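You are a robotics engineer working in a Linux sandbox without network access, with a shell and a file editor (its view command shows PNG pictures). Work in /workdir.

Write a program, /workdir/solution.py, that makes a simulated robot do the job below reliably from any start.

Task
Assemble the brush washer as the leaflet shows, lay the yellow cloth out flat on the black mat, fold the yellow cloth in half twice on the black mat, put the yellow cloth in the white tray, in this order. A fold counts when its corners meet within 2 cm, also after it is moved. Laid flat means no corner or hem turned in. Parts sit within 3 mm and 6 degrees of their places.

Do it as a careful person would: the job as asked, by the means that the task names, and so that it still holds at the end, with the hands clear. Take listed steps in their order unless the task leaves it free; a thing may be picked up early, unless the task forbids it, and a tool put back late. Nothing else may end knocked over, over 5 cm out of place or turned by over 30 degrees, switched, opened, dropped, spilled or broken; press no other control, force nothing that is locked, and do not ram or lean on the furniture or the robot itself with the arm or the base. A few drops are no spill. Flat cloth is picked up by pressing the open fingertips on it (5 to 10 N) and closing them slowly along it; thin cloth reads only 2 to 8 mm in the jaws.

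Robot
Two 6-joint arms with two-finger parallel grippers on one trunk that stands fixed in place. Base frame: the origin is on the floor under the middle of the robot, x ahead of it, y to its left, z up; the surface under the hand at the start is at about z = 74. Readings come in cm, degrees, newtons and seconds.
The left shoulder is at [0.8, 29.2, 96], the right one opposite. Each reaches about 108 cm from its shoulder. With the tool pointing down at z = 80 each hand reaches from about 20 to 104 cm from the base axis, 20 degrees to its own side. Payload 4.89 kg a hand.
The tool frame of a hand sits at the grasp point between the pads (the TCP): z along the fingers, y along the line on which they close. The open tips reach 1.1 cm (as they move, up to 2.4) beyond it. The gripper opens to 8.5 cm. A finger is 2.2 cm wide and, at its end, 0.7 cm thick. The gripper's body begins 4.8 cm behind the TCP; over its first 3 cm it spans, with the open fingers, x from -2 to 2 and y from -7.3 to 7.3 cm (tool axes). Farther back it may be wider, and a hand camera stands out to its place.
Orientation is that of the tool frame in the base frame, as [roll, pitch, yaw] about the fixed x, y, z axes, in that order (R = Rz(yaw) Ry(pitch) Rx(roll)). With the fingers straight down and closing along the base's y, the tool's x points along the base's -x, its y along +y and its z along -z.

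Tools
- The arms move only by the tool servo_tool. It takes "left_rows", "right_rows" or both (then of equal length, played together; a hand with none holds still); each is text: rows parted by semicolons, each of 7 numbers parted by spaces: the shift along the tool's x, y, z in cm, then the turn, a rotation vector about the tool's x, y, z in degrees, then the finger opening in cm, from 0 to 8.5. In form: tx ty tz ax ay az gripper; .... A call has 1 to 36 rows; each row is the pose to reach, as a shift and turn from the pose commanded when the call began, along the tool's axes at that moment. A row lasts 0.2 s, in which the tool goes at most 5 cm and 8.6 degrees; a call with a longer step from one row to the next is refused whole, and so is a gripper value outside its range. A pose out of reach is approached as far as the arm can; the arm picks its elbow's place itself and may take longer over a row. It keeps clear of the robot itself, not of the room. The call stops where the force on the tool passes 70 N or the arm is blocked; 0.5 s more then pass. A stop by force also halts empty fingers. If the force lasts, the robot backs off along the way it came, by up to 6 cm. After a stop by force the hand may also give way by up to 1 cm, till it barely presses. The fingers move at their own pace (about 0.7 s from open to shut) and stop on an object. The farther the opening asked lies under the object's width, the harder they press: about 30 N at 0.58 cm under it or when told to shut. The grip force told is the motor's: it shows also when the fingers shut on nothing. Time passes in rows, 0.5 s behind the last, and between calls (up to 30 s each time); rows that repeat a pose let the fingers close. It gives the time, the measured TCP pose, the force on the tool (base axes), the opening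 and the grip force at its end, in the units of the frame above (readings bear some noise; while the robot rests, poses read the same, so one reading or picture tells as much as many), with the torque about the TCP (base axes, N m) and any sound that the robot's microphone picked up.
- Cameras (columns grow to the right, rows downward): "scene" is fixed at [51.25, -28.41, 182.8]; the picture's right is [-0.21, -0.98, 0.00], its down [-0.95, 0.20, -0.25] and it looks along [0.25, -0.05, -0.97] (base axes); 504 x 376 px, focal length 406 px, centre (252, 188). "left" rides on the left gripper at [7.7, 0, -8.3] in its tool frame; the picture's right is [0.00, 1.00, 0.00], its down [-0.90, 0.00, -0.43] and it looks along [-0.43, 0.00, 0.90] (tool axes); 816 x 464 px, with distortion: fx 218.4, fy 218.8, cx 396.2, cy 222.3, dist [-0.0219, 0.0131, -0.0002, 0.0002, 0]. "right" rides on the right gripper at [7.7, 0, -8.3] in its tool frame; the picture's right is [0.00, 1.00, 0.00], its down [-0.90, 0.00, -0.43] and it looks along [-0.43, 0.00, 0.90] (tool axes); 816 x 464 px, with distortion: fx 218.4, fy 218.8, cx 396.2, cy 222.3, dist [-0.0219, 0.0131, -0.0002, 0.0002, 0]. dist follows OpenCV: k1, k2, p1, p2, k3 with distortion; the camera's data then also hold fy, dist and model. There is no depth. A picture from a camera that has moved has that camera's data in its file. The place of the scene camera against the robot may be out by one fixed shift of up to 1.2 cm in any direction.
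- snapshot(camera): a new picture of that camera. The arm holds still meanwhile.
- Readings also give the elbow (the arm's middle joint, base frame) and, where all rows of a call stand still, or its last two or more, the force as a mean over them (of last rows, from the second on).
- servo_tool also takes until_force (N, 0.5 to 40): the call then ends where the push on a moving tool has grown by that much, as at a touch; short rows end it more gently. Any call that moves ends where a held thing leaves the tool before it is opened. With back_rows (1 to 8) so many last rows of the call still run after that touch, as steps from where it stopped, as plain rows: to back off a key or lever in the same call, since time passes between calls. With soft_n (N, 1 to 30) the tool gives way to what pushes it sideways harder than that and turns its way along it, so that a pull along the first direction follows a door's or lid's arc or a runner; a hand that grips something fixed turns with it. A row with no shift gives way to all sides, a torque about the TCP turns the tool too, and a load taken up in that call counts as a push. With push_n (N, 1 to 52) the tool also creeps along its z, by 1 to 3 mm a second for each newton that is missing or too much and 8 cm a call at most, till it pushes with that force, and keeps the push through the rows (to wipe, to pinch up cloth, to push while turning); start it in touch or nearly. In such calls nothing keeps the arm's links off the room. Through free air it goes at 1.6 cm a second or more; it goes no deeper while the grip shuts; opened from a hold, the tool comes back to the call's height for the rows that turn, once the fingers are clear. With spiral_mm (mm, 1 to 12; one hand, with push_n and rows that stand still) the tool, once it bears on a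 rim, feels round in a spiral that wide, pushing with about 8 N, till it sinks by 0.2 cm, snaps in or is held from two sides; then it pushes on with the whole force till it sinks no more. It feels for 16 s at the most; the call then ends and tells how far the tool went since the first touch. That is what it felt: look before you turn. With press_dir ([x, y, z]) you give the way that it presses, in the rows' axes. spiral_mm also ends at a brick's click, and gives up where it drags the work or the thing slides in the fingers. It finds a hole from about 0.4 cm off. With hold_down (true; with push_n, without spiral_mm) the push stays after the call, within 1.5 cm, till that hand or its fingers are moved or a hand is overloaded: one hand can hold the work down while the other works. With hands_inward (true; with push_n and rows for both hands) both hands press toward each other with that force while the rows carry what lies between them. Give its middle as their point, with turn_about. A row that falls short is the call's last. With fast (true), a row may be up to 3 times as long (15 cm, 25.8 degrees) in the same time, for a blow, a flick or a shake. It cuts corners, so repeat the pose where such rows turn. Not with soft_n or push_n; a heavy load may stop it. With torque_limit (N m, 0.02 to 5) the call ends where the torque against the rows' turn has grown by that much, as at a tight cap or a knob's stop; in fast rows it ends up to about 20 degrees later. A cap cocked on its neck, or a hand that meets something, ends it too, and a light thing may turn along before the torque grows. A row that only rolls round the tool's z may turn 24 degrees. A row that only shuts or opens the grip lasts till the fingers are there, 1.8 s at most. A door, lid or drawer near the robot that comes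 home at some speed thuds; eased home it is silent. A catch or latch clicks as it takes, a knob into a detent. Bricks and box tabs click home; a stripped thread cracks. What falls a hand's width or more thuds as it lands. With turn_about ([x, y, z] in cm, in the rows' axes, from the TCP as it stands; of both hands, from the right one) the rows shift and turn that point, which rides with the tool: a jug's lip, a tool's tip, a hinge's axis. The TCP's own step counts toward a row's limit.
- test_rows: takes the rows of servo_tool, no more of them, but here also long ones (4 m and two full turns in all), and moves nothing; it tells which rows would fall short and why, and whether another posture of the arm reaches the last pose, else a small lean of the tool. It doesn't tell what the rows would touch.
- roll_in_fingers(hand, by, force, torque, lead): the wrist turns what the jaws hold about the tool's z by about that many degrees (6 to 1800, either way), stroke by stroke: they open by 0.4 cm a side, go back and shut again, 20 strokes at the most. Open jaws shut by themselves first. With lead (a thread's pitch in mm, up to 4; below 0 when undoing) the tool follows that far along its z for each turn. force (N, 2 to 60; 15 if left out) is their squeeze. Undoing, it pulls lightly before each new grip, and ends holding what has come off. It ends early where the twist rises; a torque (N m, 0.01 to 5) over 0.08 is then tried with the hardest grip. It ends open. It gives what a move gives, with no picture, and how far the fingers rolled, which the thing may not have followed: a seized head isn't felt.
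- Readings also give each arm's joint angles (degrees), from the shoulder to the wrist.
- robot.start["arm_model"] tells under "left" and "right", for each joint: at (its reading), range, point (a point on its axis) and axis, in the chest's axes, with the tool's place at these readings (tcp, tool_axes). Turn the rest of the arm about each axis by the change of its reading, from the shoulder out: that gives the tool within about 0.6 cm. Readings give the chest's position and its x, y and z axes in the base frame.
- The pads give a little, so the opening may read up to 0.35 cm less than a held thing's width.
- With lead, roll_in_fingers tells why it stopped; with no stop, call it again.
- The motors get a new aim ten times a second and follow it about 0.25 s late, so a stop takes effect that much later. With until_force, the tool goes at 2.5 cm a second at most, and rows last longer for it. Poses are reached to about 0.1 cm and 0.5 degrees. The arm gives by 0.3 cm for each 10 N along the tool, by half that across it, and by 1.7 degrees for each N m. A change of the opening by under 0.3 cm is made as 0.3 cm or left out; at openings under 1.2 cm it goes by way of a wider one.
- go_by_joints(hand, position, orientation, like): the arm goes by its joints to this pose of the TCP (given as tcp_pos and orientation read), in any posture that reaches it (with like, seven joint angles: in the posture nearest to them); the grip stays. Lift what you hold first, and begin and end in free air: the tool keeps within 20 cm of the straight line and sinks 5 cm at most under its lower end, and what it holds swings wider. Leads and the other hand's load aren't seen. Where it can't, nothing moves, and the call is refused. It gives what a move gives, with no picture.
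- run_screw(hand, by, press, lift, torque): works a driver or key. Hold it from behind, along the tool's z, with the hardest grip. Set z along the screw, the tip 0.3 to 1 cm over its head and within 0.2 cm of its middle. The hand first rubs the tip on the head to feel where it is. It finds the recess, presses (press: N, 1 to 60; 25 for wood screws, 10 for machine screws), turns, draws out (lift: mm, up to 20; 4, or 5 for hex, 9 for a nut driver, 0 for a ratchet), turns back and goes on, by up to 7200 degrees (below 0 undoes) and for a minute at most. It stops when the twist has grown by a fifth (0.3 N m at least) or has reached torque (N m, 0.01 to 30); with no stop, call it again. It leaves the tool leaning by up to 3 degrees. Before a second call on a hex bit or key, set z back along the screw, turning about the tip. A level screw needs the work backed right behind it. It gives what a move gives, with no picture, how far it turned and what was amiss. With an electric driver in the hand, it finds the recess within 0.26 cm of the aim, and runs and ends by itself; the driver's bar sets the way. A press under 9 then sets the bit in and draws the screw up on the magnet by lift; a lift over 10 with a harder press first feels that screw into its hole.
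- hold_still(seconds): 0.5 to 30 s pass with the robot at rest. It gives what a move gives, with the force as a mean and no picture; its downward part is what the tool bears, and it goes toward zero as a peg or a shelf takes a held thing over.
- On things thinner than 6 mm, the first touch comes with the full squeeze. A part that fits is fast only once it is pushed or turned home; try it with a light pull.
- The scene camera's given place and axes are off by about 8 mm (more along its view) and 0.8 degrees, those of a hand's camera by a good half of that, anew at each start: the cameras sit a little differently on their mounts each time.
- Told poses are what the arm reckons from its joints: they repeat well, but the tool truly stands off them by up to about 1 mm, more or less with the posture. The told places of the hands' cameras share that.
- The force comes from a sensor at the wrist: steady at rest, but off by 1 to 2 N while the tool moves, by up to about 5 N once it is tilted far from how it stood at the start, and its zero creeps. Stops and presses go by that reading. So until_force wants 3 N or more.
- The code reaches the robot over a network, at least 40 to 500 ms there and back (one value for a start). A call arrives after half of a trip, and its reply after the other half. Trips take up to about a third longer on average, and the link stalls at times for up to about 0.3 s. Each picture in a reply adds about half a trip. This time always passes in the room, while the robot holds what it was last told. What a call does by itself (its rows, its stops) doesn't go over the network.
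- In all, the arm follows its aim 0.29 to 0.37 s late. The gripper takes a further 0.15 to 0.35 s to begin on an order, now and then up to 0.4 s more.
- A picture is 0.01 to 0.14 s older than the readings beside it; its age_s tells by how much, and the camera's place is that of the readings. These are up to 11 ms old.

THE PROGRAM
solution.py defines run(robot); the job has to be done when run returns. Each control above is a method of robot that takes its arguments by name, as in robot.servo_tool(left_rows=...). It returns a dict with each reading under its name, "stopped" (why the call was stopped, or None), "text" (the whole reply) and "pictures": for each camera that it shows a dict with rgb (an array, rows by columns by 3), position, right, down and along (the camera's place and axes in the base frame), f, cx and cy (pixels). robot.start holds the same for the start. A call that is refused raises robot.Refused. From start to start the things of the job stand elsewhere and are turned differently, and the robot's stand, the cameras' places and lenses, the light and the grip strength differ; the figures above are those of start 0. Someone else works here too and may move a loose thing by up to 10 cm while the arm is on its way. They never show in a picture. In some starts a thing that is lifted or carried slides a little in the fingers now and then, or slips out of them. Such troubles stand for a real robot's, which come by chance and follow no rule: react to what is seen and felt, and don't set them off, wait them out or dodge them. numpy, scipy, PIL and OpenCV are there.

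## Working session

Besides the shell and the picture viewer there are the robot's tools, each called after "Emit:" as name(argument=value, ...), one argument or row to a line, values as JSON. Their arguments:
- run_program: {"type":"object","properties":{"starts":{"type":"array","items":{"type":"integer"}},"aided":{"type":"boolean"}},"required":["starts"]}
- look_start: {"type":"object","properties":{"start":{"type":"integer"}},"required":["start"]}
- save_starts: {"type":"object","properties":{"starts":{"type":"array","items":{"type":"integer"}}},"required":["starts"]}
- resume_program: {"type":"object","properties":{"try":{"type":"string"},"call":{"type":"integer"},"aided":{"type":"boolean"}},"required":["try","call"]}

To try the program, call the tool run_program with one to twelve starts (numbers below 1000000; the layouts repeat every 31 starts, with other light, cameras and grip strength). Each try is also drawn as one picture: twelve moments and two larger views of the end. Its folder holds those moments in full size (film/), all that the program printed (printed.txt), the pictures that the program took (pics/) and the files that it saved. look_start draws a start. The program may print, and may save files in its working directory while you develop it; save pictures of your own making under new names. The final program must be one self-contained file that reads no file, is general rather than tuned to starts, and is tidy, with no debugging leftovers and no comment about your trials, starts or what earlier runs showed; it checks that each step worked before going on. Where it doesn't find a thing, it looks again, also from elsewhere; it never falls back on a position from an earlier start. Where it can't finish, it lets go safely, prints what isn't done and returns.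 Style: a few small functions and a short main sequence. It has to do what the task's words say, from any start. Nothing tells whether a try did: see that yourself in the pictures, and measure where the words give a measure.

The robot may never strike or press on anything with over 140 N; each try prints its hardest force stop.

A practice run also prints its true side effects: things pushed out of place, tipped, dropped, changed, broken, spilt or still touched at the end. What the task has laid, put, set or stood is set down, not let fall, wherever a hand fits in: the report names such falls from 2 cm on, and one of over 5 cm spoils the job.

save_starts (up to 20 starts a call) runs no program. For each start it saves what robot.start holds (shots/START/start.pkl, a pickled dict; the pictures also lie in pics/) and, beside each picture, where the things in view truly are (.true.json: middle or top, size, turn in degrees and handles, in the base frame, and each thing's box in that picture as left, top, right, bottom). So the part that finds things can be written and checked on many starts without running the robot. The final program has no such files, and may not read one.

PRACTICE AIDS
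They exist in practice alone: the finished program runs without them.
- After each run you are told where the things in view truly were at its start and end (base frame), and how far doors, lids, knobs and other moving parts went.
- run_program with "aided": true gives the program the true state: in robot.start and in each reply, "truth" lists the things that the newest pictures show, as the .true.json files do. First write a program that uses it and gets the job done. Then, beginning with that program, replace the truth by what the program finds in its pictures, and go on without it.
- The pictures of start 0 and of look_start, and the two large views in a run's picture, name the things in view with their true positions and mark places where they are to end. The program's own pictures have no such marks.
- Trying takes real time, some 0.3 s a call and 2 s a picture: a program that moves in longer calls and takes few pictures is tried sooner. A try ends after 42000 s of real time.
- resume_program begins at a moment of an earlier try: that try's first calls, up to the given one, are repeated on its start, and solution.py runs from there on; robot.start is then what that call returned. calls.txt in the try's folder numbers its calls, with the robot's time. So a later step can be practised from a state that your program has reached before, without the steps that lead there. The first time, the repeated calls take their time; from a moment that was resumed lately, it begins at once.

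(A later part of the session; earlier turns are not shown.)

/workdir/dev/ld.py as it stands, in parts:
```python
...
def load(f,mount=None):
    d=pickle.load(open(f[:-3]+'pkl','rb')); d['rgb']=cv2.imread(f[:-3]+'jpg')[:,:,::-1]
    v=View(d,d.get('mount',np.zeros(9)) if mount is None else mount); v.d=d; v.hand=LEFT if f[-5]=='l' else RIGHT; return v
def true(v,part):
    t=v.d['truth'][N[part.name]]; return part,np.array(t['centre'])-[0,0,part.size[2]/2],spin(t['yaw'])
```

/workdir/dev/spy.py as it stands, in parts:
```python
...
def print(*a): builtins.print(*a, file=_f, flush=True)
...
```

```bash
cd /workdir; cat src/40_cloth_vision.py src/50_pinch.py
```

```text
# ---------------------------------------------------------------- seeing the cloth

CLOTH = 29.3


def silhouette(view, centre, reach, z=MAT_Z + 0.15):
    """The outline of the largest yellow patch near a place, as points on the plane at height z."""
    plan = Plan(centre[:2] - reach, centre[:2] + reach, z, reach / 170)
    rgb, seen = plan.draw(view)
    red, green, blue = np.moveaxis(rgb, -1, 0)
    strength = (green - blue) * (seen & (green > 0.58 * red) & (blue < 0.62 * green))
    yellow = strength > np.maximum(0.45 * cv2.dilate(strength, np.ones((7, 7))), 14)
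    patches = cv2.findContours(cv2.morphologyEx(yellow.astype(np.uint8), cv2.MORPH_OPEN, np.ones((2, 2))),
                               cv2.RETR_EXTERNAL, cv2.CHAIN_APPROX_NONE)[0]
    patch = max(patches, key=cv2.contourArea, default=None)
    if patch is None or cv2.contourArea(patch) * plan.cell ** 2 < 2:
        raise Failed('the cloth is not in sight')
    return plan.points[patch[:, 0, 1], patch[:, 0, 0]]


def extreme(points, heading):
    """The point of an outline that lies farthest toward a heading."""
    ahead = points @ unit(heading)
    tip = points[ahead > ahead.max() - 0.25].mean(0)
    return tip + (ahead.max() - tip @ unit(heading)) * unit(heading)


def straight_edge(points, start, end):
    """The line that fits the middle of the outline between two of its points, as (a, b, c) of ax + by + c = 0."""
    along = unit(heading_of(end - start))
    share = (points - start) @ along / max(apart(start, end), 1)
    middle = points[(abs(share - 0.5) < 0.36) & (abs((points - start) @ np.cross(UP, along)) < 3), :2]
    if len(middle) < 5:
        middle = np.array([start, end + 0.1 * along])[:, :2]
    dx, dy, x, y = cv2.fitLine(middle.astype(np.float32), cv2.DIST_HUBER, 0.1, 0.01, 0.01).ravel()
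    return np.array([dy, -dx, dx * y - dy * x])


class Shape:
    """The cloth from above: its `tips`, and the `corners` where its straight edges would meet.

    Both run near left, near right, far right, far left; side k runs from corner k to the next.
    """

    def __init__(self, points):
        flat = points[:, :2].astype(np.float32)
        self.points, self.area = points, cv2.contourArea(flat)
        self.turn = wrap(cv2.minAreaRect(flat)[2], 90)
        self.outward = self.turn + np.array([135, 225, 315, 45])
        self.tips = np.array([extreme(points, heading) for heading in self.outward])
        edges = np.array([straight_edge(points, self.tips[k], self.tips[(k + 1) % 4]) for k in range(4)])
        self.corners = np.array([at_height(c / (c[2] + 1e-9), points[0, 2]) for c in np.cross(np.roll(edges, 1, 0), edges)])
        self.sides = np.linalg.norm(self.corners - np.roll(self.corners, -1, 0), axis=1)
        self.missing = np.array([(c - t) @ unit(h) for c, t, h in zip(self.corners, self.tips, self.outward)])


# ---------------------------------------------------------------- pinching the cloth

LAYER = 0.22
FINGERTIP = 0.7


def shortfall(opening):
    """How far short of their shut length the fingers end at an opening."""
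    return 0.027 * max(opening - 2.6, 0) * (opening - 0.4)


def sideways(hand, pose, spare=0):
    """The pose leaned as far as the reach asks, but only so that both fingertips stay level."""
    return suited(hand, pose, pose.heading + 180 * (unit(pose.heading) @ (pose.tip - SHOULDER[hand]) < 0), spare)


def camera_side(hand, place, closing, wish):
    """Of the two headings that close the fingers along a line, the one nearer to the wish that the wrist allows."""
    poses = [suited(hand, Pose(place, closing + turn)) for turn in (90, -90)]
    return min(poses, key=lambda pose: (abs(arm_at(hand, pose)[1]) > 165, abs(pose.heading - wish))).heading


class Grip:
    """Two fingertips set down `outer` and `inner` cm in from a corner or an edge; the inner one stays put.

    An outer finger that starts beside the cloth stands lower, on the mat, and so pushes all layers up.
    """

    def __init__(self, hand, point, inward, wish, outer=-1, inner=3.2, layers=1, corner=True, turn=0, lean=0):
        self.hand, self.point, self.inward, self.closing, self.corner = hand, point, inward, inward + turn, corner
        self.inner, self.opening, self.layers = inner, inner - outer, layers
        self.rise = 0.8 * layers * LAYER * (outer < 0)
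        self.camera = camera_side(hand, point, self.closing, wish)
        self.lean = sideways(hand, Pose(self.middle(0) + 2 * UP, self.camera, lean * unit(inward))).lean

    def middle(self, opening):
        return self.point + unit(self.inward) * (self.inner - opening / 2)

    def pose(self, opening, height=0):
        slope = self.rise / (max(opening, 2) + FINGERTIP)
        z = MAT_Z + self.layers * LAYER - slope * (opening + FINGERTIP) / 2 - shortfall(opening) + height
        return Pose(at_height(self.middle(max(opening, 0.4)), z), self.camera,
                    self.lean + np.degrees(slope) * unit(self.closing), opening)

    def aim(self, view):
        """Correct the grip's point from a close view."""
        points = silhouette(view, self.point, 8, MAT_Z + 0.7 * self.layers * LAYER)
        along, across = (abs((points - self.point) @ unit(self.inward + turn)) for turn in (0, 90))
        points = points[(along < 2.5) & (across < (1.8 if self.corner else 0.3))]
        if not len(points):
            raise Failed('the cloth has moved')
        self.point = extreme(points, self.inward + 180)


class Ridge(Grip):
    """Both fingertips close along an edge onto a point of it, raising a ridge across the cloth."""

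    def __init__(self, hand, point, inward, wish, layers=1, lean=0, inset=1.5):
        self.inset = inset
        super().__init__(hand, point, inward, wish, 0, 4, layers, corner=False, turn=90, lean=lean)

    def middle(self, opening):
        return self.point + self.inset * unit(self.inward)


def stroke(rig, grips, openings):
    """Press on the cloth and go through the openings; returns why it was stopped, if it was."""
    rows = {}
    for hand, grip in grips.items():
        height = rig.pose(hand).tip[2] - grip.pose(rig.width(hand)).tip[2]
        rows[hand] = [grip.pose(opening, height) for opening in openings]
    return rig.play(rows, push_n=8)


def load_on(rig, grip, unloaded):
    """Which fingertip bears the press: from -1 for the outer one alone to 1 for the inner one alone."""
    force, moment = rig.wrench(grip.hand) - unloaded
    along, across = unit(grip.closing), unit(grip.closing + 90)
    offset = -(100 * moment @ across + FINGER * force @ along) / max(force[2], 3)
    return np.clip(2 * offset / (grip.opening + FINGERTIP), -1, 1)


def press(rig, grips, opening):
    """Set the open fingertips down, and tip the tools till both fingers bear."""
    rig.go({hand: grip.pose(opening, 1.0) for hand, grip in grips.items()}, settle=4)
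    unloaded = {hand: rig.wrench(hand) for hand in grips}
    stroke(rig, grips, [opening] * 4)
    for change in (0.12, 0.09, 0.06, 0.03):
        stroke(rig, grips, [opening] * 3)
        loads = {grip: load_on(rig, grip, unloaded[hand]) for hand, grip in grips.items()}
        if max(map(abs, loads.values())) < 0.55:
            return
        for grip, load in loads.items():
            grip.rise += change * load


def pinch_once(rig, grips):
    """Press the open fingertips on the cloth, close them slowly along it, and lift a little."""
    opening = max(grip.opening for grip in grips.values())
    rig.travel({hand: grip.pose(opening).backed(6) for hand, grip in grips.items()})
    for hand, grip in grips.items():
        grip.aim(rig.look(hand))
    press(rig, grips, opening)
    for _ in range(3):
        if not stroke(rig, grips, [*np.arange(min(map(rig.width, grips)) - 0.4, 1.15, -0.4), 0, 0, 0]):
            break
    for _ in range(3):
        if not rig.play({hand: [grip.pose(0, height) for height in (0.7, 1.5)] for hand, grip in grips.items()}):
            break


def pinch(rig, grips, least=0.09):
    for _ in range(3):
        pinch_once(rig, grips)
        grips = {hand: grip for hand, grip in grips.items() if rig.width(hand) < least}
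        if not grips:
            return
        let_go(rig, {hand: grip.closing + 180 for hand, grip in grips.items()}, 4)
    raise Failed('the cloth could not be pinched up')


def pinch_pair(rig, grips):
    """Pinch with both hands: at once if they have room, else the nearer first, which then leans aside."""
    if apart(grips[LEFT].point, grips[RIGHT].point) > 26:
        return pinch(rig, grips)
    first, second = sorted(HANDS, key=lambda hand: grips[hand].point[0])
    rig.travel({second: PARKED[second]})
    pinch(rig, {first: grips[first]})
    rig.go({first: rig.pose(first).but(lean=24 * unit(heading_of(grips[second].point - grips[first].point)))})
    pinch(rig, {second: grips[second]})


def let_go(rig, outward, widest, **push):
    """Move each outer finger outward while the inner one stays, then lift; a push strokes the cloth flat."""
    if push:
        rig.play({hand: [rig.pose(hand)] * 2 for hand in outward}, **push)
    rows = {}
    for hand, heading in outward.items():
        now, width = rig.pose(hand), max(rig.width(hand), 0.3)
        rows[hand] = [now.moved(unit(heading) * (opening - width) / 2 - UP * shortfall(opening)).but(opening=opening)
                      for opening in np.linspace(1.3, widest, int(2 * widest) - 1)]
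    rig.play(rows, **push)
    rig.go({hand: rig.pose(hand).moved(6 * UP) for hand in outward}, step=2)


def iron(rig, point, outward, layers=1):
    """Hold the cloth down with one finger and stroke it flat with the other, out over a point of its outline."""
    place = at_height(point - 6.5 * unit(outward), MAT_Z + layers * LAYER)
    pose = Pose(place + 1.2 * UP, camera_side(RIGHT, place, outward, 180), 0.8 * unit(outward), 1.3)
    rig.travel({RIGHT: sideways(RIGHT, pose, 3)})
    rig.play({RIGHT: [rig.pose(RIGHT)] * 4}, push_n=5)
    let_go(rig, {RIGHT: outward}, 8.3, push_n=5)
```

```bash
cd /workdir; cat src/60_cloth.py; cat dev/spy.py dev/trC.py dev/expD.py dev/res.sh dev/r2.py
```

```text
# ---------------------------------------------------------------- spreading, folding and carrying the cloth

HANG = 31
VEE, DRAW = 18, 4.5


def inward_at(shape, corner):
    """The heading from a point of the outline into the cloth that lies round it."""
    ring = np.array([unit(heading) for heading in range(0, 360, 4)])
    outline = shape.points[:, :2].astype(np.float32)
    return heading_of(sum(v for v in ring if cv2.pointPolygonTest(outline, (corner + 5 * v)[:2].tolist(), False) > 0))


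def pair(left, right, twists):
    """Both hands with their tips at two points and their wrists apart; the cameras face outward, turned by the twists."""
    axis = heading_of(right - left)
    lean = 1.2 * max(25 - apart(left, right), 0) * unit(axis)
    return {LEFT: Pose(left, axis + 180 - twists[0], lean), RIGHT: Pose(right, axis + twists[1], -lean)}


class Cloth:
    """The steps with the cloth. It is laid by drawing it up over the table's near edge, which smooths it."""

    def __init__(self, rig, mat):
        self.rig, self.mat = rig, at_height(mat, MAT_Z)
        self.near, self.left = mat[0] - MAT_SIZE[0] / 2, mat[1] + MAT_SIZE[1] / 2

    def look(self, centre=None, z=MAT_Z + 0.15):
        centre = self.mat + (-3, 2, 0) if centre is None else centre
        self.rig.travel({LEFT: Pose(self.mat + (-20, 44, 24), 110, opening=4),
                         RIGHT: Pose(centre + (7, 0, 25), 180, (-8, 0, 0), 8.5)})
        return Shape(silhouette(self.rig.look(RIGHT), centre, 28, z))

    def check_held(self, hands=HANDS):
        if min(map(self.rig.width, hands)) < 0.09:
            raise Failed('the cloth slipped out of the fingers')

    def span(self):
        return apart(self.rig.pose(LEFT).tip, self.rig.pose(RIGHT).tip)

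    def abreast(self, x, y, z, span, twists):
        left = np.array([self.near + x, y, MAT_Z + z])
        return {hand: sideways(hand, pose, 1.2) for hand, pose in pair(left, left - (0, span, 0), twists).items()}

    def hang(self, y, span):
        """Lift the held edge and swing it round till the cloth hangs from hands that are side by side."""
        left, right = self.rig.pose(LEFT), self.rig.pose(RIGHT)
        axis = heading_of(right.tip - left.tip)
        twists = np.array([wrap(axis + 180 - left.heading), wrap(right.heading - axis)])
        square, ways = 180 * np.round(twists / 180), []
        for share in np.linspace(0, 1, 5):
            tip = at_height(left.tip + (np.array([self.near + 7, y, 0]) - left.tip) * share, MAT_Z + HANG - 14 * (1 - share))
            ways.append(pair(tip, tip + span * unit(axis + wrap(-90 - axis) * share), twists + (square - twists) * share))
        self.rig.go(*ways, step=3)
        self.check_held()
        return square

    def spread(self, grips):
        """Hang the cloth from two grips, pull its top edge taut and lay it on the mat."""
        rig, inset = self.rig, 0.7 * grips[LEFT].inner
        y, end = self.left - 2.5 - inset, CLOTH + 1.8 - inset
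        pinch_pair(rig, grips)
        square = self.hang(y, np.clip(self.span(), 15, CLOTH - 2 * inset - 2))
        rig.go({RIGHT: rig.pose(RIGHT).moved((0, self.span() - 31, 0))}, step=0.4, until_force=3)
        span = self.span() - 0.5
        ways = [(-9, HANG, 0), (-9, 8, 0), (11.5, 4, -30), (end - 3, 2.5, -45), (end, 0.7, -45)]
        rig.go(*(self.abreast(x, y, z, span, square + twist) for x, z, twist in ways), step=2.5)
        let_go(rig, {LEFT: 45, RIGHT: -45}, grips[LEFT].inner + 0.8, push_n=5)

    def fetch(self, corner, inward):
        """With the right hand, draw a corner that the left hand cannot pinch upright nearer to it."""
        pinch(self.rig, {RIGHT: Grip(RIGHT, corner, inward, 230)})
        goal = self.rig.pose(RIGHT).but(tip=(self.near + 8, self.left - 9, MAT_Z + 0.7))
        self.rig.go({RIGHT: goal.moved(2 * UP)}, {RIGHT: goal}, step=2.5)
        let_go(self.rig, {RIGHT: inward + 180}, 4, push_n=5)

    def open_out(self, shape):
        """Spread the cloth from two neighbouring corners of its outline."""
        if shape.area < 0.5 * CLOTH ** 2:
            left, right = extreme(shape.points, 125), extreme(shape.points, 235)
        else:
            left, right = shape.tips[[0, 3]]
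        if not reaches(LEFT, Pose(left + 3 * unit(inward_at(shape, left)) + 2 * UP, 90)):
            return self.fetch(left, inward_at(shape, left))
        axis = heading_of(right - left)
        self.spread({LEFT: Grip(LEFT, left, inward_at(shape, left), axis + 180),
                     RIGHT: Grip(RIGHT, right, inward_at(shape, right), axis + 360)})

    def flatten(self):
        """Spread the cloth, edge after edge, till its outline is the whole square; returns that outline."""
        ironed = False
        for _ in range(9):
            try:
                shape = self.look()
                whole = shape.area > 0.95 * CLOTH ** 2 and shape.sides.min() > CLOTH - 0.8
                if whole and shape.missing.max() < (1.2 if ironed else 0.7):
                    return shape
                ironed = whole and not ironed
                if ironed:
                    for k in np.flatnonzero(shape.missing > 0.7):
                        iron(self.rig, shape.corners[k], shape.outward[k])
                else:
                    self.open_out(shape)
            except Failed as problem:
                print('Trying again:', problem)
                self.put_down()
        raise Failed('the cloth is not laid out flat')

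    def put_down(self):
        """Draw whatever the hands still hold onto the mat and let go."""
        rig = self.rig
        shut = [hand for hand in HANDS if rig.opening[hand] == 0]
        holding = {hand: rig.pose(hand) for hand in shut if rig.width(hand) > 0.09}
        for hand in set(shut) - set(holding):
            rig.travel({hand: PARKED[hand]})
        if any(pose.tip[2] > MAT_Z + 4 or pose.tip[0] < self.near for pose in holding.values()):
            span = self.span() if len(holding) == 2 else 25
            y = self.left - (-8 if LEFT not in holding else 5 if RIGHT in holding else 12)
            for x, z in ((-7, HANG), (-7, 8), (27, 3), (28, 1)):
                left = np.array([self.near + x, y, MAT_Z + z])
                way = pair(left, left - (0, span, 0), (0, 0))
                with contextlib.suppress(Failed):
                    rig.go({hand: way[hand] for hand in holding}, step=2.5)
        if holding:
            let_go(rig, dict.fromkeys(holding, 0), 4)

    def fold(self, y):
        """Lift the cloth by both ends of its middle line, so that it hangs doubled, and lay it down like that."""
        rig = self.rig
        held = {hand: rig.pose(hand) for hand in HANDS}
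        start = held[LEFT].tip
        turn = wrap(-90 - heading_of(held[RIGHT].tip - start))

        def hands(left, share=1):
            swing = spin(share * turn)
            return {hand: Pose(left + swing.apply(pose.tip - start) * (0.99, 0.99, 0), pose.heading + share * turn,
                               swing.apply(pose.lean)) for hand, pose in held.items()}

        ways = [np.array([self.near + x, y, MAT_Z + z]) for x, z in ((-7, 17), (-7, 6), (8, 4), (14, 2), (15, 1))]
        top = at_height(start, ways[0][2])
        rig.go(*(hands(top + (ways[0] - top) * share, share) for share in (0, 0.25, 0.5, 0.75)), *map(hands, ways), step=2.2)
        self.check_held()
        let_go(rig, {LEFT: 0, RIGHT: 0}, 3.5)
        return self.look()

    def first_fold(self, shape):
        left, right = (shape.corners[[0, 1]] + shape.corners[[3, 2]]) / 2
        axis = heading_of(right - left)
        pinch(self.rig, {LEFT: Ridge(LEFT, left, axis, 90), RIGHT: Ridge(RIGHT, right, axis + 180, 270)})
        return self.fold(self.left - 4)

    def second_fold(self, shape):
        """Draw the strip by the middle of its fold till both layers rise in a ridge; the other hand takes that."""
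        rig, (near, far) = self.rig, (shape.corners[[0, 3]] + shape.corners[[1, 2]]) / 2
        axis = heading_of(far - near)
        fold = Ridge(RIGHT, far, axis + 180, 180, 2, VEE)
        pinch(rig, {RIGHT: fold})
        rig.go({RIGHT: fold.pose(0, 2.5).moved(2 * unit(axis))}, {RIGHT: fold.pose(0, 3).moved(DRAW * unit(axis))}, step=0.7)
        hem = Ridge(LEFT, fold.point + (DRAW - CLOTH / 2) * unit(axis), axis, 180, 2, VEE)
        rig.travel({LEFT: hem.pose(6).backed(6)})
        offsets = silhouette(rig.look(LEFT), hem.point, 9) - hem.point
        along, across = offsets @ unit(axis), offsets @ unit(axis + 90)
        hem.point += np.median([0, *along[(abs(along) < 3) & (abs(abs(across) - 5.5) < 1)]]) * unit(axis)
        rig.go({LEFT: hem.pose(6, 0.6)}, step=1)
        rig.play({LEFT: [hem.pose(opening, 0.6) for opening in (*np.linspace(5.3, 1.2, 7), 0, 0, 0)]})
        return self.fold(self.left - 7)

    def find_tray(self):
        middle = self.mat + (0, -36, 0)
        views = [self.rig.look_from(RIGHT, middle + offset, heading)
                 for offset, heading in (((6, 3, 24), 180), ((-3, 3, 24), 100), ((-8, 3, 24), 20))]
        confidence, position, rotation = find_part(TRAY, views, middle[:2] - (16, 10), middle[:2] + (16, 12))
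        if confidence < 0.4:
            raise Failed('the white tray was not found')
        return position, wrap(heading_of(rotation.apply(unit(0))), 90)

    def to_tray(self, shape):
        """Lift the folded cloth by the middle of its last fold and draw it over the tray's near rim."""
        rig, (tray, turn) = self.rig, self.find_tray()
        grip = Grip(RIGHT, shape.corners[2:].mean(0), shape.turn + 180, 90, -1, 4, layers=4, corner=False)
        pinch(rig, {RIGHT: grip}, 0.33)
        size = shape.sides[[1, 3]].mean()
        tail, end = size - grip.inner, size / 2 - grip.inner
        ways = [(end - tail - 6, tail + 5), (end - tail - 4, tail - 2), (end - 6, 5), (end - 1, 2), (end, 0.8)]
        ways = [{RIGHT: Pose(tray + s * unit(turn) + (z + 0.4) * UP, turn + 90, 16 * unit(turn - 90))} for s, z in ways]
        rig.go({RIGHT: rig.pose(RIGHT).moved(5 * unit(grip.inward) + (tail + 1) * UP)}, ways[0], step=3, settle=1)
        rig.go(*ways[1:], step=1.5)
        let_go(rig, {RIGHT: turn}, 4.5)
        return self.look(tray + (-3, 5, 0), MAT_Z + 0.7)

    def pat(self, shape, PAT=12):
        """Press the stack of corners down."""
        rig, place = self.rig, shape.tips[0] - 1.2 * unit(shape.outward[0])
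        rig.travel({RIGHT: Pose(place + 2.5 * UP, shape.outward[0] - 90, PAT * unit(-90))})
        rig.play({RIGHT: [rig.pose(RIGHT)] * 14}, push_n=8)
        rig.go({RIGHT: rig.pose(RIGHT).moved(4 * UP)}, step=1)
        return self.look(shape.corners.mean(0) + (-3, 5, 0), MAT_Z + 0.7)


# ======== development harness ========
import builtins, pickle, time, traceback
np.set_printoptions(precision=2, suppress=True, linewidth=220)
_f = open('log.txt', 'w')
def print(*a): builtins.print(*a, file=_f, flush=True)
NAMES = {'base': 'brush washer base', 'tank': 'rinsing tank', 'plate': 'scrubbing plate', 'rest': 'notched brush rest', 'tray': 'white tray', 'cloth': 'yellow cloth'}
class Spy:
    def __init__(s, robot):
        s.robot, s.start, s.Refused, s.k, s.n, s.truth, s.tag, s.t, s.rig = robot, robot.start, robot.Refused, 0, 0, {}, 'start', 0, None; s.take(robot.start); s.n = 0
    def take(s, r):
        s.n += 1; s.t = r.get('time_s', s.t)
        for t in r.get('truth', []):
            if 'centre' in t: s.truth[t['name']] = t
        return r
    def servo_tool(s, **kw):
        r = s.take(s.robot.servo_tool(**kw))
        if 'spiral_mm' in kw: print('   spiral:', r['text'][:0], [l for l in r['text'].split('\n') if 'spiral' in l or 'felt' in l][:2], r['stopped'])
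        elif r['stopped'] and 'as was asked' not in r['stopped']: print('   STOP #%d' % s.n, r['stopped'][:110])
        return r
    def snapshot(s, camera):
        r = s.take(s.robot.snapshot(camera=camera)); pic = r['pictures'][camera]; name = '%03d_%s_%s' % (s.k, s.tag, camera[0]); s.k += 1
        cv2.imwrite(name + '.jpg', pic['rgb'][:, :, ::-1], [cv2.IMWRITE_JPEG_QUALITY, 97]); d = {k: v for k, v in pic.items() if k != 'rgb'}
        d.update(truth=dict(s.truth), cloth=s.truth.get('yellow cloth'), mount=s.rig.mounts[camera].copy(), call=s.n, tip=s.rig.pose(camera).tip, readings={k: v for k, v in s.rig.readings.items() if k.startswith(('left', 'right'))})
        pickle.dump(d, open(name + '.pkl', 'wb')); return r
def err(thing):
    t = SPY.truth.get(NAMES[thing[0].name])
    if not t: return thing[0].name + ' ?'
    c = thing[1] + thing[2].apply([0, 0, thing[0].size[2]/2])
    return '%s%s %.1f t%s' % (thing[0].name, c - t['centre'], wrap(heading_of(thing[2].apply(unit(0))) - t['yaw'], thing[0].symmetry), t['tilt'])
def trace(owner, name, after=None, tag=None):
    f = getattr(owner, name) if owner else globals()[name]
    def g(*a, **k):
        old = SPY.tag; SPY.tag = tag or (name.replace('_', '') if tag is None else old)
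        try: r = f(*a, **k)
        except Failed as e: print('#%d t%.0f %s FAILED %s' % (SPY.n, SPY.t, name, str(e)[:120])); raise
        finally: SPY.tag = old
        if after:
            try: print('#%d t%.0f %s' % (SPY.n, SPY.t, name), after(r, *a))
            except Exception: print('trace error', name, traceback.format_exc()[-200:])
        return r
    setattr(owner, name, g) if owner else globals().__setitem__(name, g)
_init = Rig.__init__
def _rig(s, robot): _init(s, robot); SPY.rig = s
Rig.__init__ = _rig
def fit_report():
    T = SPY.truth; b = T.get(NAMES['base']); out = []
    for part in (TANK, PLATE, REST):
        t = T.get(NAMES[part.name])
        if b and t: out.append('%s%s %.0f t%s' % (part.name, spin(-b['yaw']).apply(np.subtract(t['centre'], b['centre'])) + [0, 0, 1.1 - part.size[2]/2] - SEATS[part][0], wrap(t['yaw'] - b['yaw'], part.symmetry), t['tilt']))
    return ' '.join(out)
def CC(): return np.array(SPY.truth['yellow cloth']['own_corners'])
def near_c(rig, h, r=6.5):
    p = rig.pose(h); t = p.rotation.inv().apply(CC() - p.tip); return ' '.join('c%d%s' % (i, (t[i]*[1, 1, -1]).round(1)) for i in np.argsort(np.linalg.norm(t, axis=1)) if np.linalg.norm(t[i]) < r)
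def snap(rig, hands, tag):
    old, SPY.tag = SPY.tag, tag
    for h in hands: rig.look(h)
    SPY.tag = old
LOADS = {}
_load_on = load_on
def load_on(rig, grip, unloaded):
    r = _load_on(rig, grip, unloaded); LOADS.setdefault(grip.hand, []).append('%.2f:%.1f' % (grip.rise, r)); grip.z = rig.pose(grip.hand).tip[2] - MAT_Z + shortfall(grip.opening); grip.f = (rig.wrench(grip.hand) - unloaded)[0, 2]
    return r
def _pinched(r, rig, grips):
    snap(rig, grips, 'up'); s = ' | '.join('%s w%.2f %s (%s z%.2f f%.0f l%.0f)' % (h[0], rig.width(h), near_c(rig, h, 6.5 if g.corner else 10), ' '.join(LOADS[h]), g.z, g.f, np.linalg.norm(g.lean)) for h, g in grips.items()); LOADS.clear(); return s
trace(None, 'pinch_once', _pinched, 'pinch')
trace(Cloth, 'fetch', lambda *a: '')
def cstate():
    t = SPY.truth['yellow cloth']; C = CC(); D = np.linalg.norm(C[:, None] - C, axis=2); s = 'z %s' % (C[:, 2]-74.2).round(1)
    if D.max() < 15: s += ' SPREAD %.1f xy %.1f %s' % (D.max(), np.linalg.norm((C[:, None] - C)[..., :2], axis=2).max(), (C - C.mean(0))[:, :2].round(1).tolist())
    elif t['lies_open'] < 0.62 and np.sort(D, 1)[:, 1].max() < 7: s += ' PAIRS ' + ' '.join('%d-%d%s %.1f' % (i, j, (C[i] - C[j]).round(1), D[i, j]) for i in np.argsort(-C[:, 1]) for j in range(4) if i != j and D[i, j] < 7 and (C[i, 2], i) > (C[j, 2], j))
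    return s
def _look(r, c, *a):
    t = SPY.truth['yellow cloth']; C = CC(); s = 'open %.2f area %.2f' % (t['lies_open'], r.area/CLOTH**2)
    if r.area > 0.85*CLOTH**2:
        i = np.linalg.norm(C[None]-r.corners[:, None], axis=2).argmin(1)
        return s + ' sides %s miss %s true %s z %s %s' % (r.sides.round(1), r.missing.round(1), np.array([(r.corners[k]-C[i[k]])@unit(r.outward[k]) for k in range(4)]).round(1), (C[i, 2]-74.2).round(1), i)
    st = cstate(); return s + (' sides %s ' % r.sides.round(1) if 'P' in st else ' ') + st
trace(Cloth, 'look', _look)
trace(Cloth, 'find_tray', lambda r, c: err((TRAY, r[0], spin(r[1]))))
trace(None, 'iron', None, 'iron')
_let_go = let_go
def let_go(rig, outward, widest, **k):
    empty = all(rig.width(h) < 0.09 for h in outward)
    if not empty and widest < 8: snap(rig, outward, 'laid')
    C0 = CC(); t0 = {h: rig.pose(h).tip for h in outward}; _let_go(rig, outward, widest, **k)
    if empty: return
    snap(rig, outward, 'rel' if widest < 8 else 'ironed'); C = CC()
    f = lambda C, h, a: ' '.join('%.1f,%.1f,%.1f' % ((C[i]-t0[h])@unit(a), (C[i]-t0[h])@unit(a+90), C[i][2]-MAT_Z) for i in np.argsort(np.linalg.norm(C0-t0[h], axis=1)) if np.linalg.norm(C0[i]-t0[h]) < 8)
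    print('   rel' if widest < 8 else '   iron', cstate() if np.ptp(C, axis=0).max() < 12 else ' | '.join(f(C0, h, a) + ' => ' + f(C, h, a) for h, a in outward.items()))
_fold = Cloth.fold
def fold(c, y):
    if c.span() < 18: snap(c.rig, [LEFT], 'ridge'); print('#%d ridge w%.2f slack %.1f' % (SPY.n, c.rig.width(LEFT), CLOTH - np.ptp(CC()[:, 1])))
    return _fold(c, y)
Cloth.fold = fold
trace(Cloth, 'second_fold', None, 'f2')
IDS = {(55.55, -46.67): 0, (54.51, -36.67): 1, (50.33, -39.41): 2, (47.46, -45.64): 3, (56.71, -42.7): 4, (50.77, -34.02): 5, (55.85, -49.9): 6, (51.98, -31.47): 7, (46.14, -41.3): 8, (45.78, -39.68): 9, (56.0, -43.11): 10, (51.79, -47.34): 11, (51.53, -35.71): 12, (60.54, -41.65): 13, (45.21, -40.57): 14, (54.87, -40.4): 15, (54.32, -34.05): 16, (54.67, -48.61): 17, (60.04, -39.74): 18, (59.01, -53.14): 19, (49.53, -37.92): 20, (67.39, -44.08): 21, (46.09, -39.29): 22, (62.82, -40.17): 23, (65.5, -46.33): 24, (48.57, -41.22): 25, (63.52, -48.58): 26, (49.42, -46.97): 27, (55.46, -54.61): 28, (46.75, -38.52): 29, (54.51, -39.17): 30}
def sid(robot): return min(IDS.items(), key=lambda k: np.hypot(*(np.array(k[0])-robot.start['right_tcp_pos'][:2])))[1]
STARTS = [2, 3, 4, 6, 10, 13, 14, 20, 21, 24, 25, 30]
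def side(cloth, shape):
    SPY.tag = 'side'; cloth.rig.look_from(RIGHT, at_height(shape.corners[0] + (4, -5, 0), MAT_Z + 4), 135)
def run(robot):
    global SPY, DRAW; SPY = Spy(robot); rig = Rig(SPY); k = STARTS.index(sid(robot)); DRAW = (3.5, 5)[k % 2]; print('DRAW', DRAW)
    try:
        mat, views = survey(rig); cloth = Cloth(rig, mat)
        try: shape = cloth.flatten()
        except Failed as e: print('GAVE UP', e); shape = cloth.look()
        if shape.area > 0.9*CLOTH**2:
            shape = cloth.first_fold(shape); shape = cloth.second_fold(shape); side(cloth, shape)
            if k % 3: print('pat'); shape = cloth.pat(shape, 0)
            shape = cloth.to_tray(shape); cloth.pat(shape)
    except Failed as e: print('GAVE UP', e)
    except Exception: print('CRASH', traceback.format_exc()[-400:])
#!/bin/bash
# res.sh body.py : build a resume program; MOUNTS by start id taken from the given runs
python3 - "$@" <<'P'
import sys,glob,pickle,numpy as np
M={}
for r in sys.argv[2:]:
    s=int(r.split('start')[1]); m={}
    for h in('left','right'): m[h]=pickle.load(open(sorted(glob.glob('runs/%s/*_%s.pkl'%(r,h[0])))[-1],'rb'))['mount'].round(4).tolist()
    d=[pickle.load(open(f,'rb')) for f in sorted(glob.glob('runs/%s/*.pkl'%r))]
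    M[s]=(m,[x['readings'][h+'_tcp_pos'] for x in d for h in ['right']])
src=''.join(open(f).read() for f in sorted(glob.glob('src/[0-6]*.py'))+['dev/spy.py','dev/trC.py'])
src+='''
MOUNTS = %r
def resumed(robot):
    global SPY; SPY = Spy(robot); rig = Rig(SPY); p = np.array(robot.start['right_tcp_pos'])
    s = min(MOUNTS, key=lambda s: np.linalg.norm(np.array(MOUNTS[s][1]) - p, axis=1).min()); print('start', s)
    for h in HANDS:
        rig.mounts[h][:] = MOUNTS[s][0][h]
        if rig.width(h) < 1.1: rig.opening[h] = 0
    return s, rig, Cloth(rig, np.array([83.8 if s == 23 else 78.8, -37.7 if s in (14, 19, 22, 30) else -32.7, 0]))
''' % M
open('solution.py','w').write(src+open(sys.argv[1]).read())
P
def side(cloth, shape):
    SPY.tag = 'side'; cloth.rig.look_from(RIGHT, at_height(shape.corners[0] + (4, -5, 0), MAT_Z + 4), 135)
def show(tag): print(tag, (CC() - (0, 0, MAT_Z)).round(1).tolist())
def second(cloth, shape):
    rig, (near, far) = cloth.rig, (shape.corners[[0, 3]] + shape.corners[[1, 2]]) / 2
    axis = heading_of(far - near); g = Ridge(RIGHT, far, axis + 180, 180, 2, VEE); show('before')
    pinch(rig, {RIGHT: g})
    for d, h in ((0, 1.5), (2, 2.5), (4, 3), (6, 3)):
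        l = Ridge(LEFT, near + d * unit(axis), axis, 180, 2, VEE)
        rig.go({RIGHT: g.pose(0, h).moved(d * unit(axis))}, step=0.7); rig.travel({LEFT: l.pose(6).backed(6)}) if d == 0 else rig.go({LEFT: l.pose(6).backed(6)}); snap(rig, [LEFT], 'drag'); show('drag %d' % d)
    snap(rig, [RIGHT], 'drag')
    pts = silhouette(rig.look(LEFT), l.point, 9); rel = pts - l.point; m = abs(abs(rel @ unit(axis + 90)) - 5.5) < 1; m &= abs(rel @ unit(axis)) < 5
    l.point = l.point + np.median(rel[m] @ unit(axis)) * unit(axis); print('edge', np.median(rel[m] @ unit(axis)))
    rig.go({LEFT: l.pose(6, 0.7)}, step=1); snap(rig, [LEFT], 'low')
    rig.play({LEFT: [l.pose(o, 0.7) for o in (5.3, 4.6, 3.9, 3.2, 2.5, 1.8, 1.2, 0, 0, 0)]}); snap(rig, [LEFT], 'shut'); print('w', rig.width(LEFT)); show('shut')
    return cloth.fold(CLOTH / 2 - 2.5)
def run(robot):
    s, rig, cloth = resumed(robot)
    try:
        shape = second(cloth, cloth.look()); side(cloth, shape)
    except Failed as e: print('GAVE UP', e)
    except Exception: print('CRASH', traceback.format_exc()[-400:])
```

```bash
cd /workdir; cat dev/lg.sh dev/pics.py; for s in 2 3 4 6 10 20 21 24 25; do echo "== $s"; grep -h 'ridge\|SPREAD\|PAIRS\|^pat\|GAVE' runs/016_start$s/log.txt | cut -c1-190 | head -12; done
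```

```text
#!/bin/bash
# lg.sh run starts...
r=$1; shift
for s in "$@"; do echo "== $s"; cat runs/${r}_start$s/log.txt; done | sed -E "s/array//g; s/np.float64//g; s/'//g; s/  +/ /g; s/\[ /[/g; s/ \]/]/g; s/([^0-9])0\./\1./g; s/ t0\b//g"
import sys,glob,cv2,numpy as np,os
# pics.py cols file-globs... ; crop rows 60..330, cols 230..560 (env C=x0,x1,y0,y1, K=scale)
x0,x1,y0,y1=map(int,os.environ.get('C','250,550,90,330').split(',')); K=float(os.environ.get('K',1)); ims=[]
for g in sys.argv[2:]:
    last=g.endswith('$'); fs=sorted(glob.glob(g.rstrip('$')))
    for f in fs[-1:] if last else fs:
        im=cv2.resize(cv2.imread(f)[y0:y1,x0:x1],None,fx=K,fy=K,interpolation=cv2.INTER_CUBIC if K>1 else cv2.INTER_AREA); cv2.putText(im,f.split('start')[1][:-4],(3,12),0,0.4,(0,255,0),1); ims.append(im)
c=int(sys.argv[1])
while len(ims)%c: ims.append(ims[0]*0)
cv2.imwrite('viz/a.png',np.vstack([np.hstack(ims[k:k+c]) for k in range(0,len(ims),c)]))
== 2
#129 t268 look open 0.50 area 0.51 sides [29.6 14.8 29.8 14.6] z [0.1 0.6 1.3 0.9] PAIRS 1-0[-0.3 -0.3  0.5] 0.7 2-3[-0.9 -0.6  0.4] 1.2
#143 ridge w0.64 slack 8.0
   rel z [0.3 0.1 1.4 1.2] SPREAD 1.8 xy 1.3 [[-0.3, 0.1], [0.8, 0.2], [-0.5, 0.4], [-0.1, -0.7]]
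#153 t331 look open 0.26 area 0.26 sides [15.2 14.9 14.8 15.1] z [0.3 0.1 1.4 1.2] SPREAD 1.8 xy 1.3 [[-0.3, 0.1], [0.8, 0.2], [-0.5, 0.4], [-0.1, -0.7]]
== 3
#99 t177 look open 0.50 area 0.51 sides [29.6 14.7 29.6 15. ] z [0.3 1.3 0.1 0.2] PAIRS 0-3[-0.1  0.1  0.1] 0.2 1-2[0.  1.  1.2] 1.6
#113 ridge w0.47 slack 9.1
   rel z [0.3 1.9 0.7 0.2] SPREAD 2.0 xy 1.7 [[0.9, 0.3], [0.1, -0.5], [-0.8, 0.2], [-0.3, 0.0]]
#123 t233 look open 0.27 area 0.26 sides [15.  14.9 14.7 15. ] z [0.3 1.9 0.7 0.2] SPREAD 2.0 xy 1.7 [[0.9, 0.3], [0.1, -0.5], [-0.8, 0.2], [-0.3, 0.0]]
pat
#130 t252 look open 0.27 area 0.26 sides [14.8 14.9 14.4 15. ] z [0.3 1.7 0.6 0.1] SPREAD 1.8 xy 1.7 [[1.0, 0.2], [-0.0, -0.4], [-0.7, 0.1], [-0.2, -0.1]]
   rel z [0.7 2.2 0.5 0.3] SPREAD 2.6 xy 2.0 [[0.3, 0.0], [1.1, -0.1], [-0.8, 0.6], [-0.5, -0.6]]
#155 t301 look open 0.27 area 0.26 sides [15.2 14.8 14.4 15.9] z [0.7 2.2 0.5 0.3] SPREAD 2.6 xy 2.0 [[0.3, 0.0], [1.1, -0.1], [-0.8, 0.6], [-0.5, -0.6]]
#160 t317 look open 0.27 area 0.26 sides [15.1 14.9 14.4 15.9] z [0.6 1.9 0.3 0.4] SPREAD 2.5 xy 1.9 [[0.3, -0.0], [1.0, -0.0], [-0.8, 0.6], [-0.6, -0.5]]
== 4
#102 t209 look open 0.50 area 0.52 sides [29.6 15.  29.6 14.9] z [1.2 1.7 0.1 0.9] PAIRS 0-3[-0.7  0.7  0.3] 1.0 1-2[0.  0.8 1.6] 1.8
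#116 ridge w0.44 slack 8.7
   rel z [0.3 2.4 0.6 0.1] SPREAD 2.7 xy 2.3 [[1.2, 0.8], [0.0, -0.4], [-0.9, -0.1], [-0.4, -0.4]]
#126 t267 look open 0.27 area 0.26 sides [16.  15.  14.5 14.9] z [0.3 2.4 0.6 0.1] SPREAD 2.7 xy 2.3 [[1.2, 0.8], [0.0, -0.4], [-0.9, -0.1], [-0.4, -0.4]]
pat
#133 t288 look open 0.27 area 0.26 sides [16.4 15.  14.  15.1] z [0.2 1.9 0.3 0.1] SPREAD 2.5 xy 2.4 [[1.3, 0.7], [-0.1, -0.4], [-0.9, -0.2], [-0.4, -0.2]]
   rel z [ 0.5  1.9 -0.1 -0.1] SPREAD 12.5 xy 12.5 [[4.5, 5.1], [2.8, 2.5], [-4.1, -2.8], [-3.1, -4.7]]
#158 t343 look open 0.29 area 0.29 sides [14.8 17.4 12.2 22.7] z [ 0.5  1.9 -0.1 -0.1] SPREAD 12.5 xy 12.5 [[4.5, 5.1], [2.8, 2.5], [-4.1, -2.8], [-3.1, -4.7]]
#163 t360 look open 0.29 area 0.29 sides [13.9 17.  12.9 23.1] z [ 0.9  1.8 -0.1 -0.1] SPREAD 13.5 xy 13.4 [[4.7, 5.8], [2.6, 2.8], [-4.2, -3.4], [-3.0, -5.2]]
== 6
#92 t193 look open 0.50 area 0.52 sides [29.7 14.9 29.4 15. ] z [1.5 1.3 0.1 0.9] PAIRS 0-3[-0.8  0.5  0.6] 1.1 1-2[0.  0.8 1.2] 1.4
#106 ridge w0.43 slack 9.7
   rel z [0.1 2.2 0.5 0.1] SPREAD 2.7 xy 2.1 [[0.9, 0.6], [-0.2, -0.6], [-1.1, 0.0], [0.5, -0.1]]
#116 t259 look open 0.27 area 0.26 sides [15.8 15.  14.4 15. ] z [0.1 2.2 0.5 0.1] SPREAD 2.7 xy 2.1 [[0.9, 0.6], [-0.2, -0.6], [-1.1, 0.0], [0.5, -0.1]]
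   rel z [ 0.3  3.1 -0.1 -0.1] SPREAD 8.0 xy 8.0 [[3.9, 0.7], [2.5, 1.3], [-4.0, -0.5], [-2.3, -1.5]]
#143 t317 look open 0.25 area 0.25 sides [10.1 17.4 14.2 21.2] z [ 0.3  3.1 -0.1 -0.1] SPREAD 8.0 xy 8.0 [[3.9, 0.7], [2.5, 1.3], [-4.0, -0.5], [-2.3, -1.5]]
#148 t334 look open 0.25 area 0.25 sides [10.1 17.3 14.2 21.2] z [ 0.3  3.1 -0.1 -0.1] SPREAD 8.6 xy 8.6 [[4.3, 1.0], [2.4, 1.4], [-4.1, -0.9], [-2.6, -1.6]]
== 10
#93 t192 look open 0.50 area 0.52 sides [29.6 14.8 29.6 14.9] z [1.4 0.7 0.2 0.9] PAIRS 0-3[-0.7  0.8  0.5] 1.2 1-2[0.  0.7 0.5] 0.9
#107 ridge w0.48 slack 6.6
   rel z [0.3 1.6 1.2 0.1] SPREAD 1.7 xy 1.4 [[0.6, 0.5], [0.3, 0.1], [-0.7, 0.1], [-0.3, -0.6]]
#117 t245 look open 0.26 area 0.26 sides [15.1 14.7 14.7 15.3] z [0.3 1.6 1.2 0.1] SPREAD 1.7 xy 1.4 [[0.6, 0.5], [0.3, 0.1], [-0.7, 0.1], [-0.3, -0.6]]
pat
#124 t265 look open 0.26 area 0.26 sides [15.2 14.8 14.3 15.5] z [0.4 1.3 0.9 0.1] SPREAD 1.5 xy 1.5 [[0.7, 0.4], [0.3, 0.1], [-0.7, 0.0], [-0.4, -0.5]]
   rel z [0.3 1.2 1.  0.1] SPREAD 1.9 xy 1.9 [[0.5, 0.6], [1.0, -0.2], [-0.9, 0.1], [-0.5, -0.4]]
   rel z [0.3 2.2 1.9 1.3] SPREAD 2.7 xy 2.1 [[-0.7, 0.9], [1.1, 0.3], [-0.7, -0.2], [0.2, -1.0]]
#162 t336 look open 0.25 area 0.25 sides [15.9 14.2 13.9 14.7] z [0.3 2.2 1.9 1.3] SPREAD 2.7 xy 2.1 [[-0.7, 0.9], [1.1, 0.3], [-0.7, -0.2], [0.2, -1.0]]
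#167 t353 look open 0.26 area 0.25 sides [15.7 14.2 14.  14.9] z [0.3 1.4 1.2 0.6] SPREAD 2.0 xy 1.9 [[-0.5, 0.8], [1.1, 0.3], [-0.7, -0.3], [0.1, -0.8]]
== 20
#103 t197 look open 0.50 area 0.51 sides [29.8 15.1 29.2 14.7] z [2.7 1.1 0.1 1.3] PAIRS 0-3[-0.7  0.5  1.4] 1.6 1-2[-0.1  0.4  1. ] 1.1
#118 ridge w0.40 slack 9.6
   rel z [1.5 2.4 1.3 0.4] SPREAD 2.2 xy 2.1 [[1.1, 0.4], [-0.4, -0.4], [-1.0, 0.1], [0.3, 0.1]]
#128 t246 look open 0.27 area 0.26 sides [15.7 14.7 14.4 15.1] z [1.5 2.4 1.3 0.4] SPREAD 2.2 xy 2.1 [[1.1, 0.4], [-0.4, -0.4], [-1.0, 0.1], [0.3, 0.1]]
pat
#135 t266 look open 0.27 area 0.26 sides [15.4 14.7 14.1 15.2] z [1.5 2.3 1.1 0.4] SPREAD 2.1 xy 2.1 [[1.1, 0.3], [-0.4, -0.4], [-1.0, 0.1], [0.3, 0.0]]
   rel z [ 0.6  1.9  0.1 -0.1] SPREAD 10.8 xy 10.7 [[3.3, 4.1], [4.2, 3.1], [-4.0, -3.2], [-3.5, -4.2]]
#160 t319 look open 0.30 area 0.29 sides [12.1 16.5 14.6 24.2] z [ 0.6  1.9  0.1 -0.1] SPREAD 10.8 xy 10.7 [[3.3, 4.1], [4.2, 3.1], [-4.0, -3.2], [-3.5, -4.2]]
#165 t335 look open 0.30 area 0.29 sides [12.  15.9 15.  24.6] z [ 0.7  1.8  0.  -0.1] SPREAD 10.8 xy 10.7 [[3.2, 4.2], [4.1, 3.2], [-4.0, -3.3], [-3.5, -4.2]]
== 21
#108 t230 look open 0.50 area 0.51 sides [29.9 14.9 29.5 14.7] z [1.5 1.4 0.4 0.9] PAIRS 0-3[-0.7  0.8  0.6] 1.2 1-2[-0.3  1.1  1. ] 1.5
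#122 ridge w0.39 slack 6.7
   rel z [0.1 2.  1.3 0.1] SPREAD 2.6 xy 2.0 [[0.6, 0.5], [1.0, 0.1], [-1.0, -0.0], [-0.6, -0.6]]
#132 t283 look open 0.26 area 0.26 sides [15.1 14.8 14.6 15.4] z [0.1 2.  1.3 0.1] SPREAD 2.6 xy 2.0 [[0.6, 0.5], [1.0, 0.1], [-1.0, -0.0], [-0.6, -0.6]]
pat
#139 t304 look open 0.26 area 0.26 sides [15.3 14.8 14.1 15.6] z [0.1 1.6 0.9 0.1] SPREAD 2.3 xy 1.8 [[0.7, 0.4], [0.9, 0.1], [-0.9, 0.0], [-0.7, -0.6]]
   rel z [0.3 2.5 1.4 0.6] SPREAD 2.4 xy 2.0 [[0.1, 1.0], [0.7, 0.3], [-0.6, -0.9], [-0.2, -0.3]]
#161 t358 look open 0.27 area 0.26 sides [15.7 14.8 14.  14.9] z [0.3 2.5 1.4 0.6] SPREAD 2.4 xy 2.0 [[0.1, 1.0], [0.7, 0.3], [-0.6, -0.9], [-0.2, -0.3]]
#166 t374 look open 0.27 area 0.26 sides [15.6 14.7 14.1 15. ] z [0.3 2.  1.1 0.3] SPREAD 2.5 xy 2.4 [[-0.0, 1.0], [1.3, 0.1], [-0.8, -0.8], [-0.5, -0.2]]
== 24
#103 t183 look open 0.51 area 0.52 sides [29.8 15.1 29.8 14.9] z [1.4 1.3 0.1 0.9] PAIRS 0-3[-0.9  0.8  0.5] 1.3 1-2[-0.1  0.7  1.2] 1.4
#117 ridge w0.43 slack 9.3
   rel z [0.1 1.9 0.8 0.1] SPREAD 1.9 xy 1.1 [[0.4, 0.3], [0.3, -0.1], [-0.3, 0.3], [-0.3, -0.5]]
#127 t231 look open 0.26 area 0.27 sides [15.2 15.1 14.9 15.2] z [0.1 1.9 0.8 0.1] SPREAD 1.9 xy 1.1 [[0.4, 0.3], [0.3, -0.1], [-0.3, 0.3], [-0.3, -0.5]]
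   rel z [0.1 1.8 1.  0.1] SPREAD 2.2 xy 1.7 [[0.1, 0.4], [1.0, -0.2], [-0.6, 0.3], [-0.4, -0.6]]
   rel z [0.3 2.6 1.7 1.2] SPREAD 3.2 xy 2.3 [[-0.8, 0.4], [1.3, 0.9], [-0.7, -0.3], [0.1, -0.9]]
#167 t298 look open 0.26 area 0.25 sides [15.4 14.7 14.  14.8] z [0.3 2.6 1.7 1.2] SPREAD 3.2 xy 2.3 [[-0.8, 0.4], [1.3, 0.9], [-0.7, -0.3], [0.1, -0.9]]
#172 t314 look open 0.27 area 0.25 sides [15.3 14.7 14.1 14.8] z [0.3 1.8 0.8 1. ] SPREAD 2.5 xy 2.3 [[-0.8, 0.4], [1.1, 1.0], [-0.7, -0.4], [0.4, -0.9]]
== 25
#158 t306 look open 0.50 area 0.52 sides [30.1 14.9 29.8 14.7] z [0.1 0.1 1.  0.8] PAIRS 2-1[-0.3 -0.5  0.9] 1.1 3-0[-0.5  0.1  0.7] 0.9
#172 ridge w0.45 slack 9.6
   rel z [0.4 0.2 0.2 1.2] SPREAD 1.4 xy 1.2 [[-0.4, 0.0], [-0.3, -0.3], [0.8, 0.1], [-0.2, 0.1]]
#182 t360 look open 0.26 area 0.27 sides [15.1 15.4 15.1 14.7] z [0.4 0.2 0.2 1.2] SPREAD 1.4 xy 1.2 [[-0.4, 0.0], [-0.3, -0.3], [0.8, 0.1], [-0.2, 0.1]]
pat
#189 t380 look open 0.26 area 0.26 sides [15.1 15.2 14.6 14.9] z [0.4 0.2 0.1 1.3] SPREAD 1.6 xy 1.2 [[-0.4, 0.1], [-0.3, -0.3], [0.8, 0.1], [-0.2, 0.1]]
   rel z [-0.1 -0.1  0.9  2.3] SPREAD 8.8 xy 8.7 [[-3.7, -1.1], [-3.0, -2.2], [3.4, 3.7], [3.3, -0.2]]
#214 t429 look open 0.29 area 0.29 sides [11.2 16.4 15.8 23.4] z [-0.1 -0.1  0.9  2.3] SPREAD 8.8 xy 8.7 [[-3.7, -1.1], [-3.0, -2.2], [3.4, 3.7], [3.3, -0.2]]
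#219 t446 look open 0.29 area 0.29 sides [10.7 16.2 16.4 23.1] z [-0.1 -0.1  1.6  2.3] SPREAD 9.0 xy 8.8 [[-3.7, -1.2], [-2.9, -2.3], [3.4, 3.9], [3.1, -0.3]]
```

```bash
cd /workdir; ls runs/016_start24/*.jpg | xargs -n1 basename | tr '\n' ' '; python3 - <<'P'
import json,glob
for s in range(31):
    f=glob.glob('shots/%d/**/*scene*.true.json'%s,recursive=True)+glob.glob('shots/%d/*scene*.true.json'%s)
    if not f: continue
    d=json.load(open(f[0])); d=d if isinstance(d,list) else d.get('things',d)
    o={t['name']:t for t in d}
    t=o.get('white tray'); m=o.get('black mat')
    if t and m: print(s, [round(v) for v in (t['centre'][0]-m['centre'][0], t['centre'][1]-m['centre'][1], t['yaw'])], end='; ')
P
```

```text
000_start_r.jpg 001_start_r.jpg 002_start_r.jpg 003_start_r.jpg 004_start_r.jpg 005_start_r.jpg 006_start_l.jpg 007_start_l.jpg 008_start_l.jpg 009_start_l.jpg 010_start_l.jpg 011_look_r.jpg 012_pinch_r.jpg 013_up_r.jpg 014_laid_r.jpg 015_rel_r.jpg 016_look_r.jpg 017_pinch_l.jpg 018_up_l.jpg 019_pinch_r.jpg 020_up_r.jpg 021_laid_l.jpg 022_laid_r.jpg 023_rel_l.jpg 024_rel_r.jpg 025_look_r.jpg 026_ironed_r.jpg 027_look_r.jpg 028_pinch_l.jpg 029_pinch_r.jpg 030_up_l.jpg 031_up_r.jpg 032_laid_l.jpg 033_laid_r.jpg 034_rel_l.jpg 035_rel_r.jpg 036_look_r.jpg 037_pinch_r.jpg 038_up_r.jpg 039_f2_l.jpg 040_ridge_l.jpg 041_laid_l.jpg 042_laid_r.jpg 043_rel_l.jpg 044_rel_r.jpg 045_look_r.jpg 046_side_r.jpg 047_findtray_r.jpg 048_findtray_r.jpg 049_findtray_r.jpg 050_pinch_r.jpg 051_up_r.jpg 052_laid_r.jpg 053_rel_r.jpg 054_pinch_r.jpg 055_up_r.jpg 056_laid_r.jpg 057_rel_r.jpg 058_look_r.jpg 059_look_r.jpg Traceback (most recent call last):
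  File "<stdin>", line 8, in <module>
KeyError: 'centre'
```

```bash
cd /workdir; python3 - <<'P'
import json,glob
for s in range(31):
    f=glob.glob('shots/%d/**/*.true.json'%s,recursive=True)
    o={}
    for g in f:
        d=json.load(open(g)); d=d if isinstance(d,list) else d.get('things',d)
        o.update({t['name']:t for t in d if 'centre' in t})
    t=o.get('white tray'); 
    if t: print(s, [round(v) for v in (t['centre'][0], t['centre'][1], t['yaw'])], end='; ')
P
C=170,630,60,330 K=0.9 python3 dev/pics.py 3 'runs/016_start24/04[1-6]*.jpg' 'runs/016_start24/05[0-7]*.jpg' 'runs/016_start24/059*.jpg'
```

```text
0 [79, -69, -78]; 6 [78, -70, -84]; 10 [82, -68, -87]; 13 [73, -68, -82]; 15 [73, -70, -83]; 17 [71, -70, -83]; 19 [74, -73, -89]; 21 [80, -69, -76]; 23 [83, -69, -75]; 24 [82, -70, -83]; 26 [73, -70, -88]; 28 [78, -69, -103]; 
```

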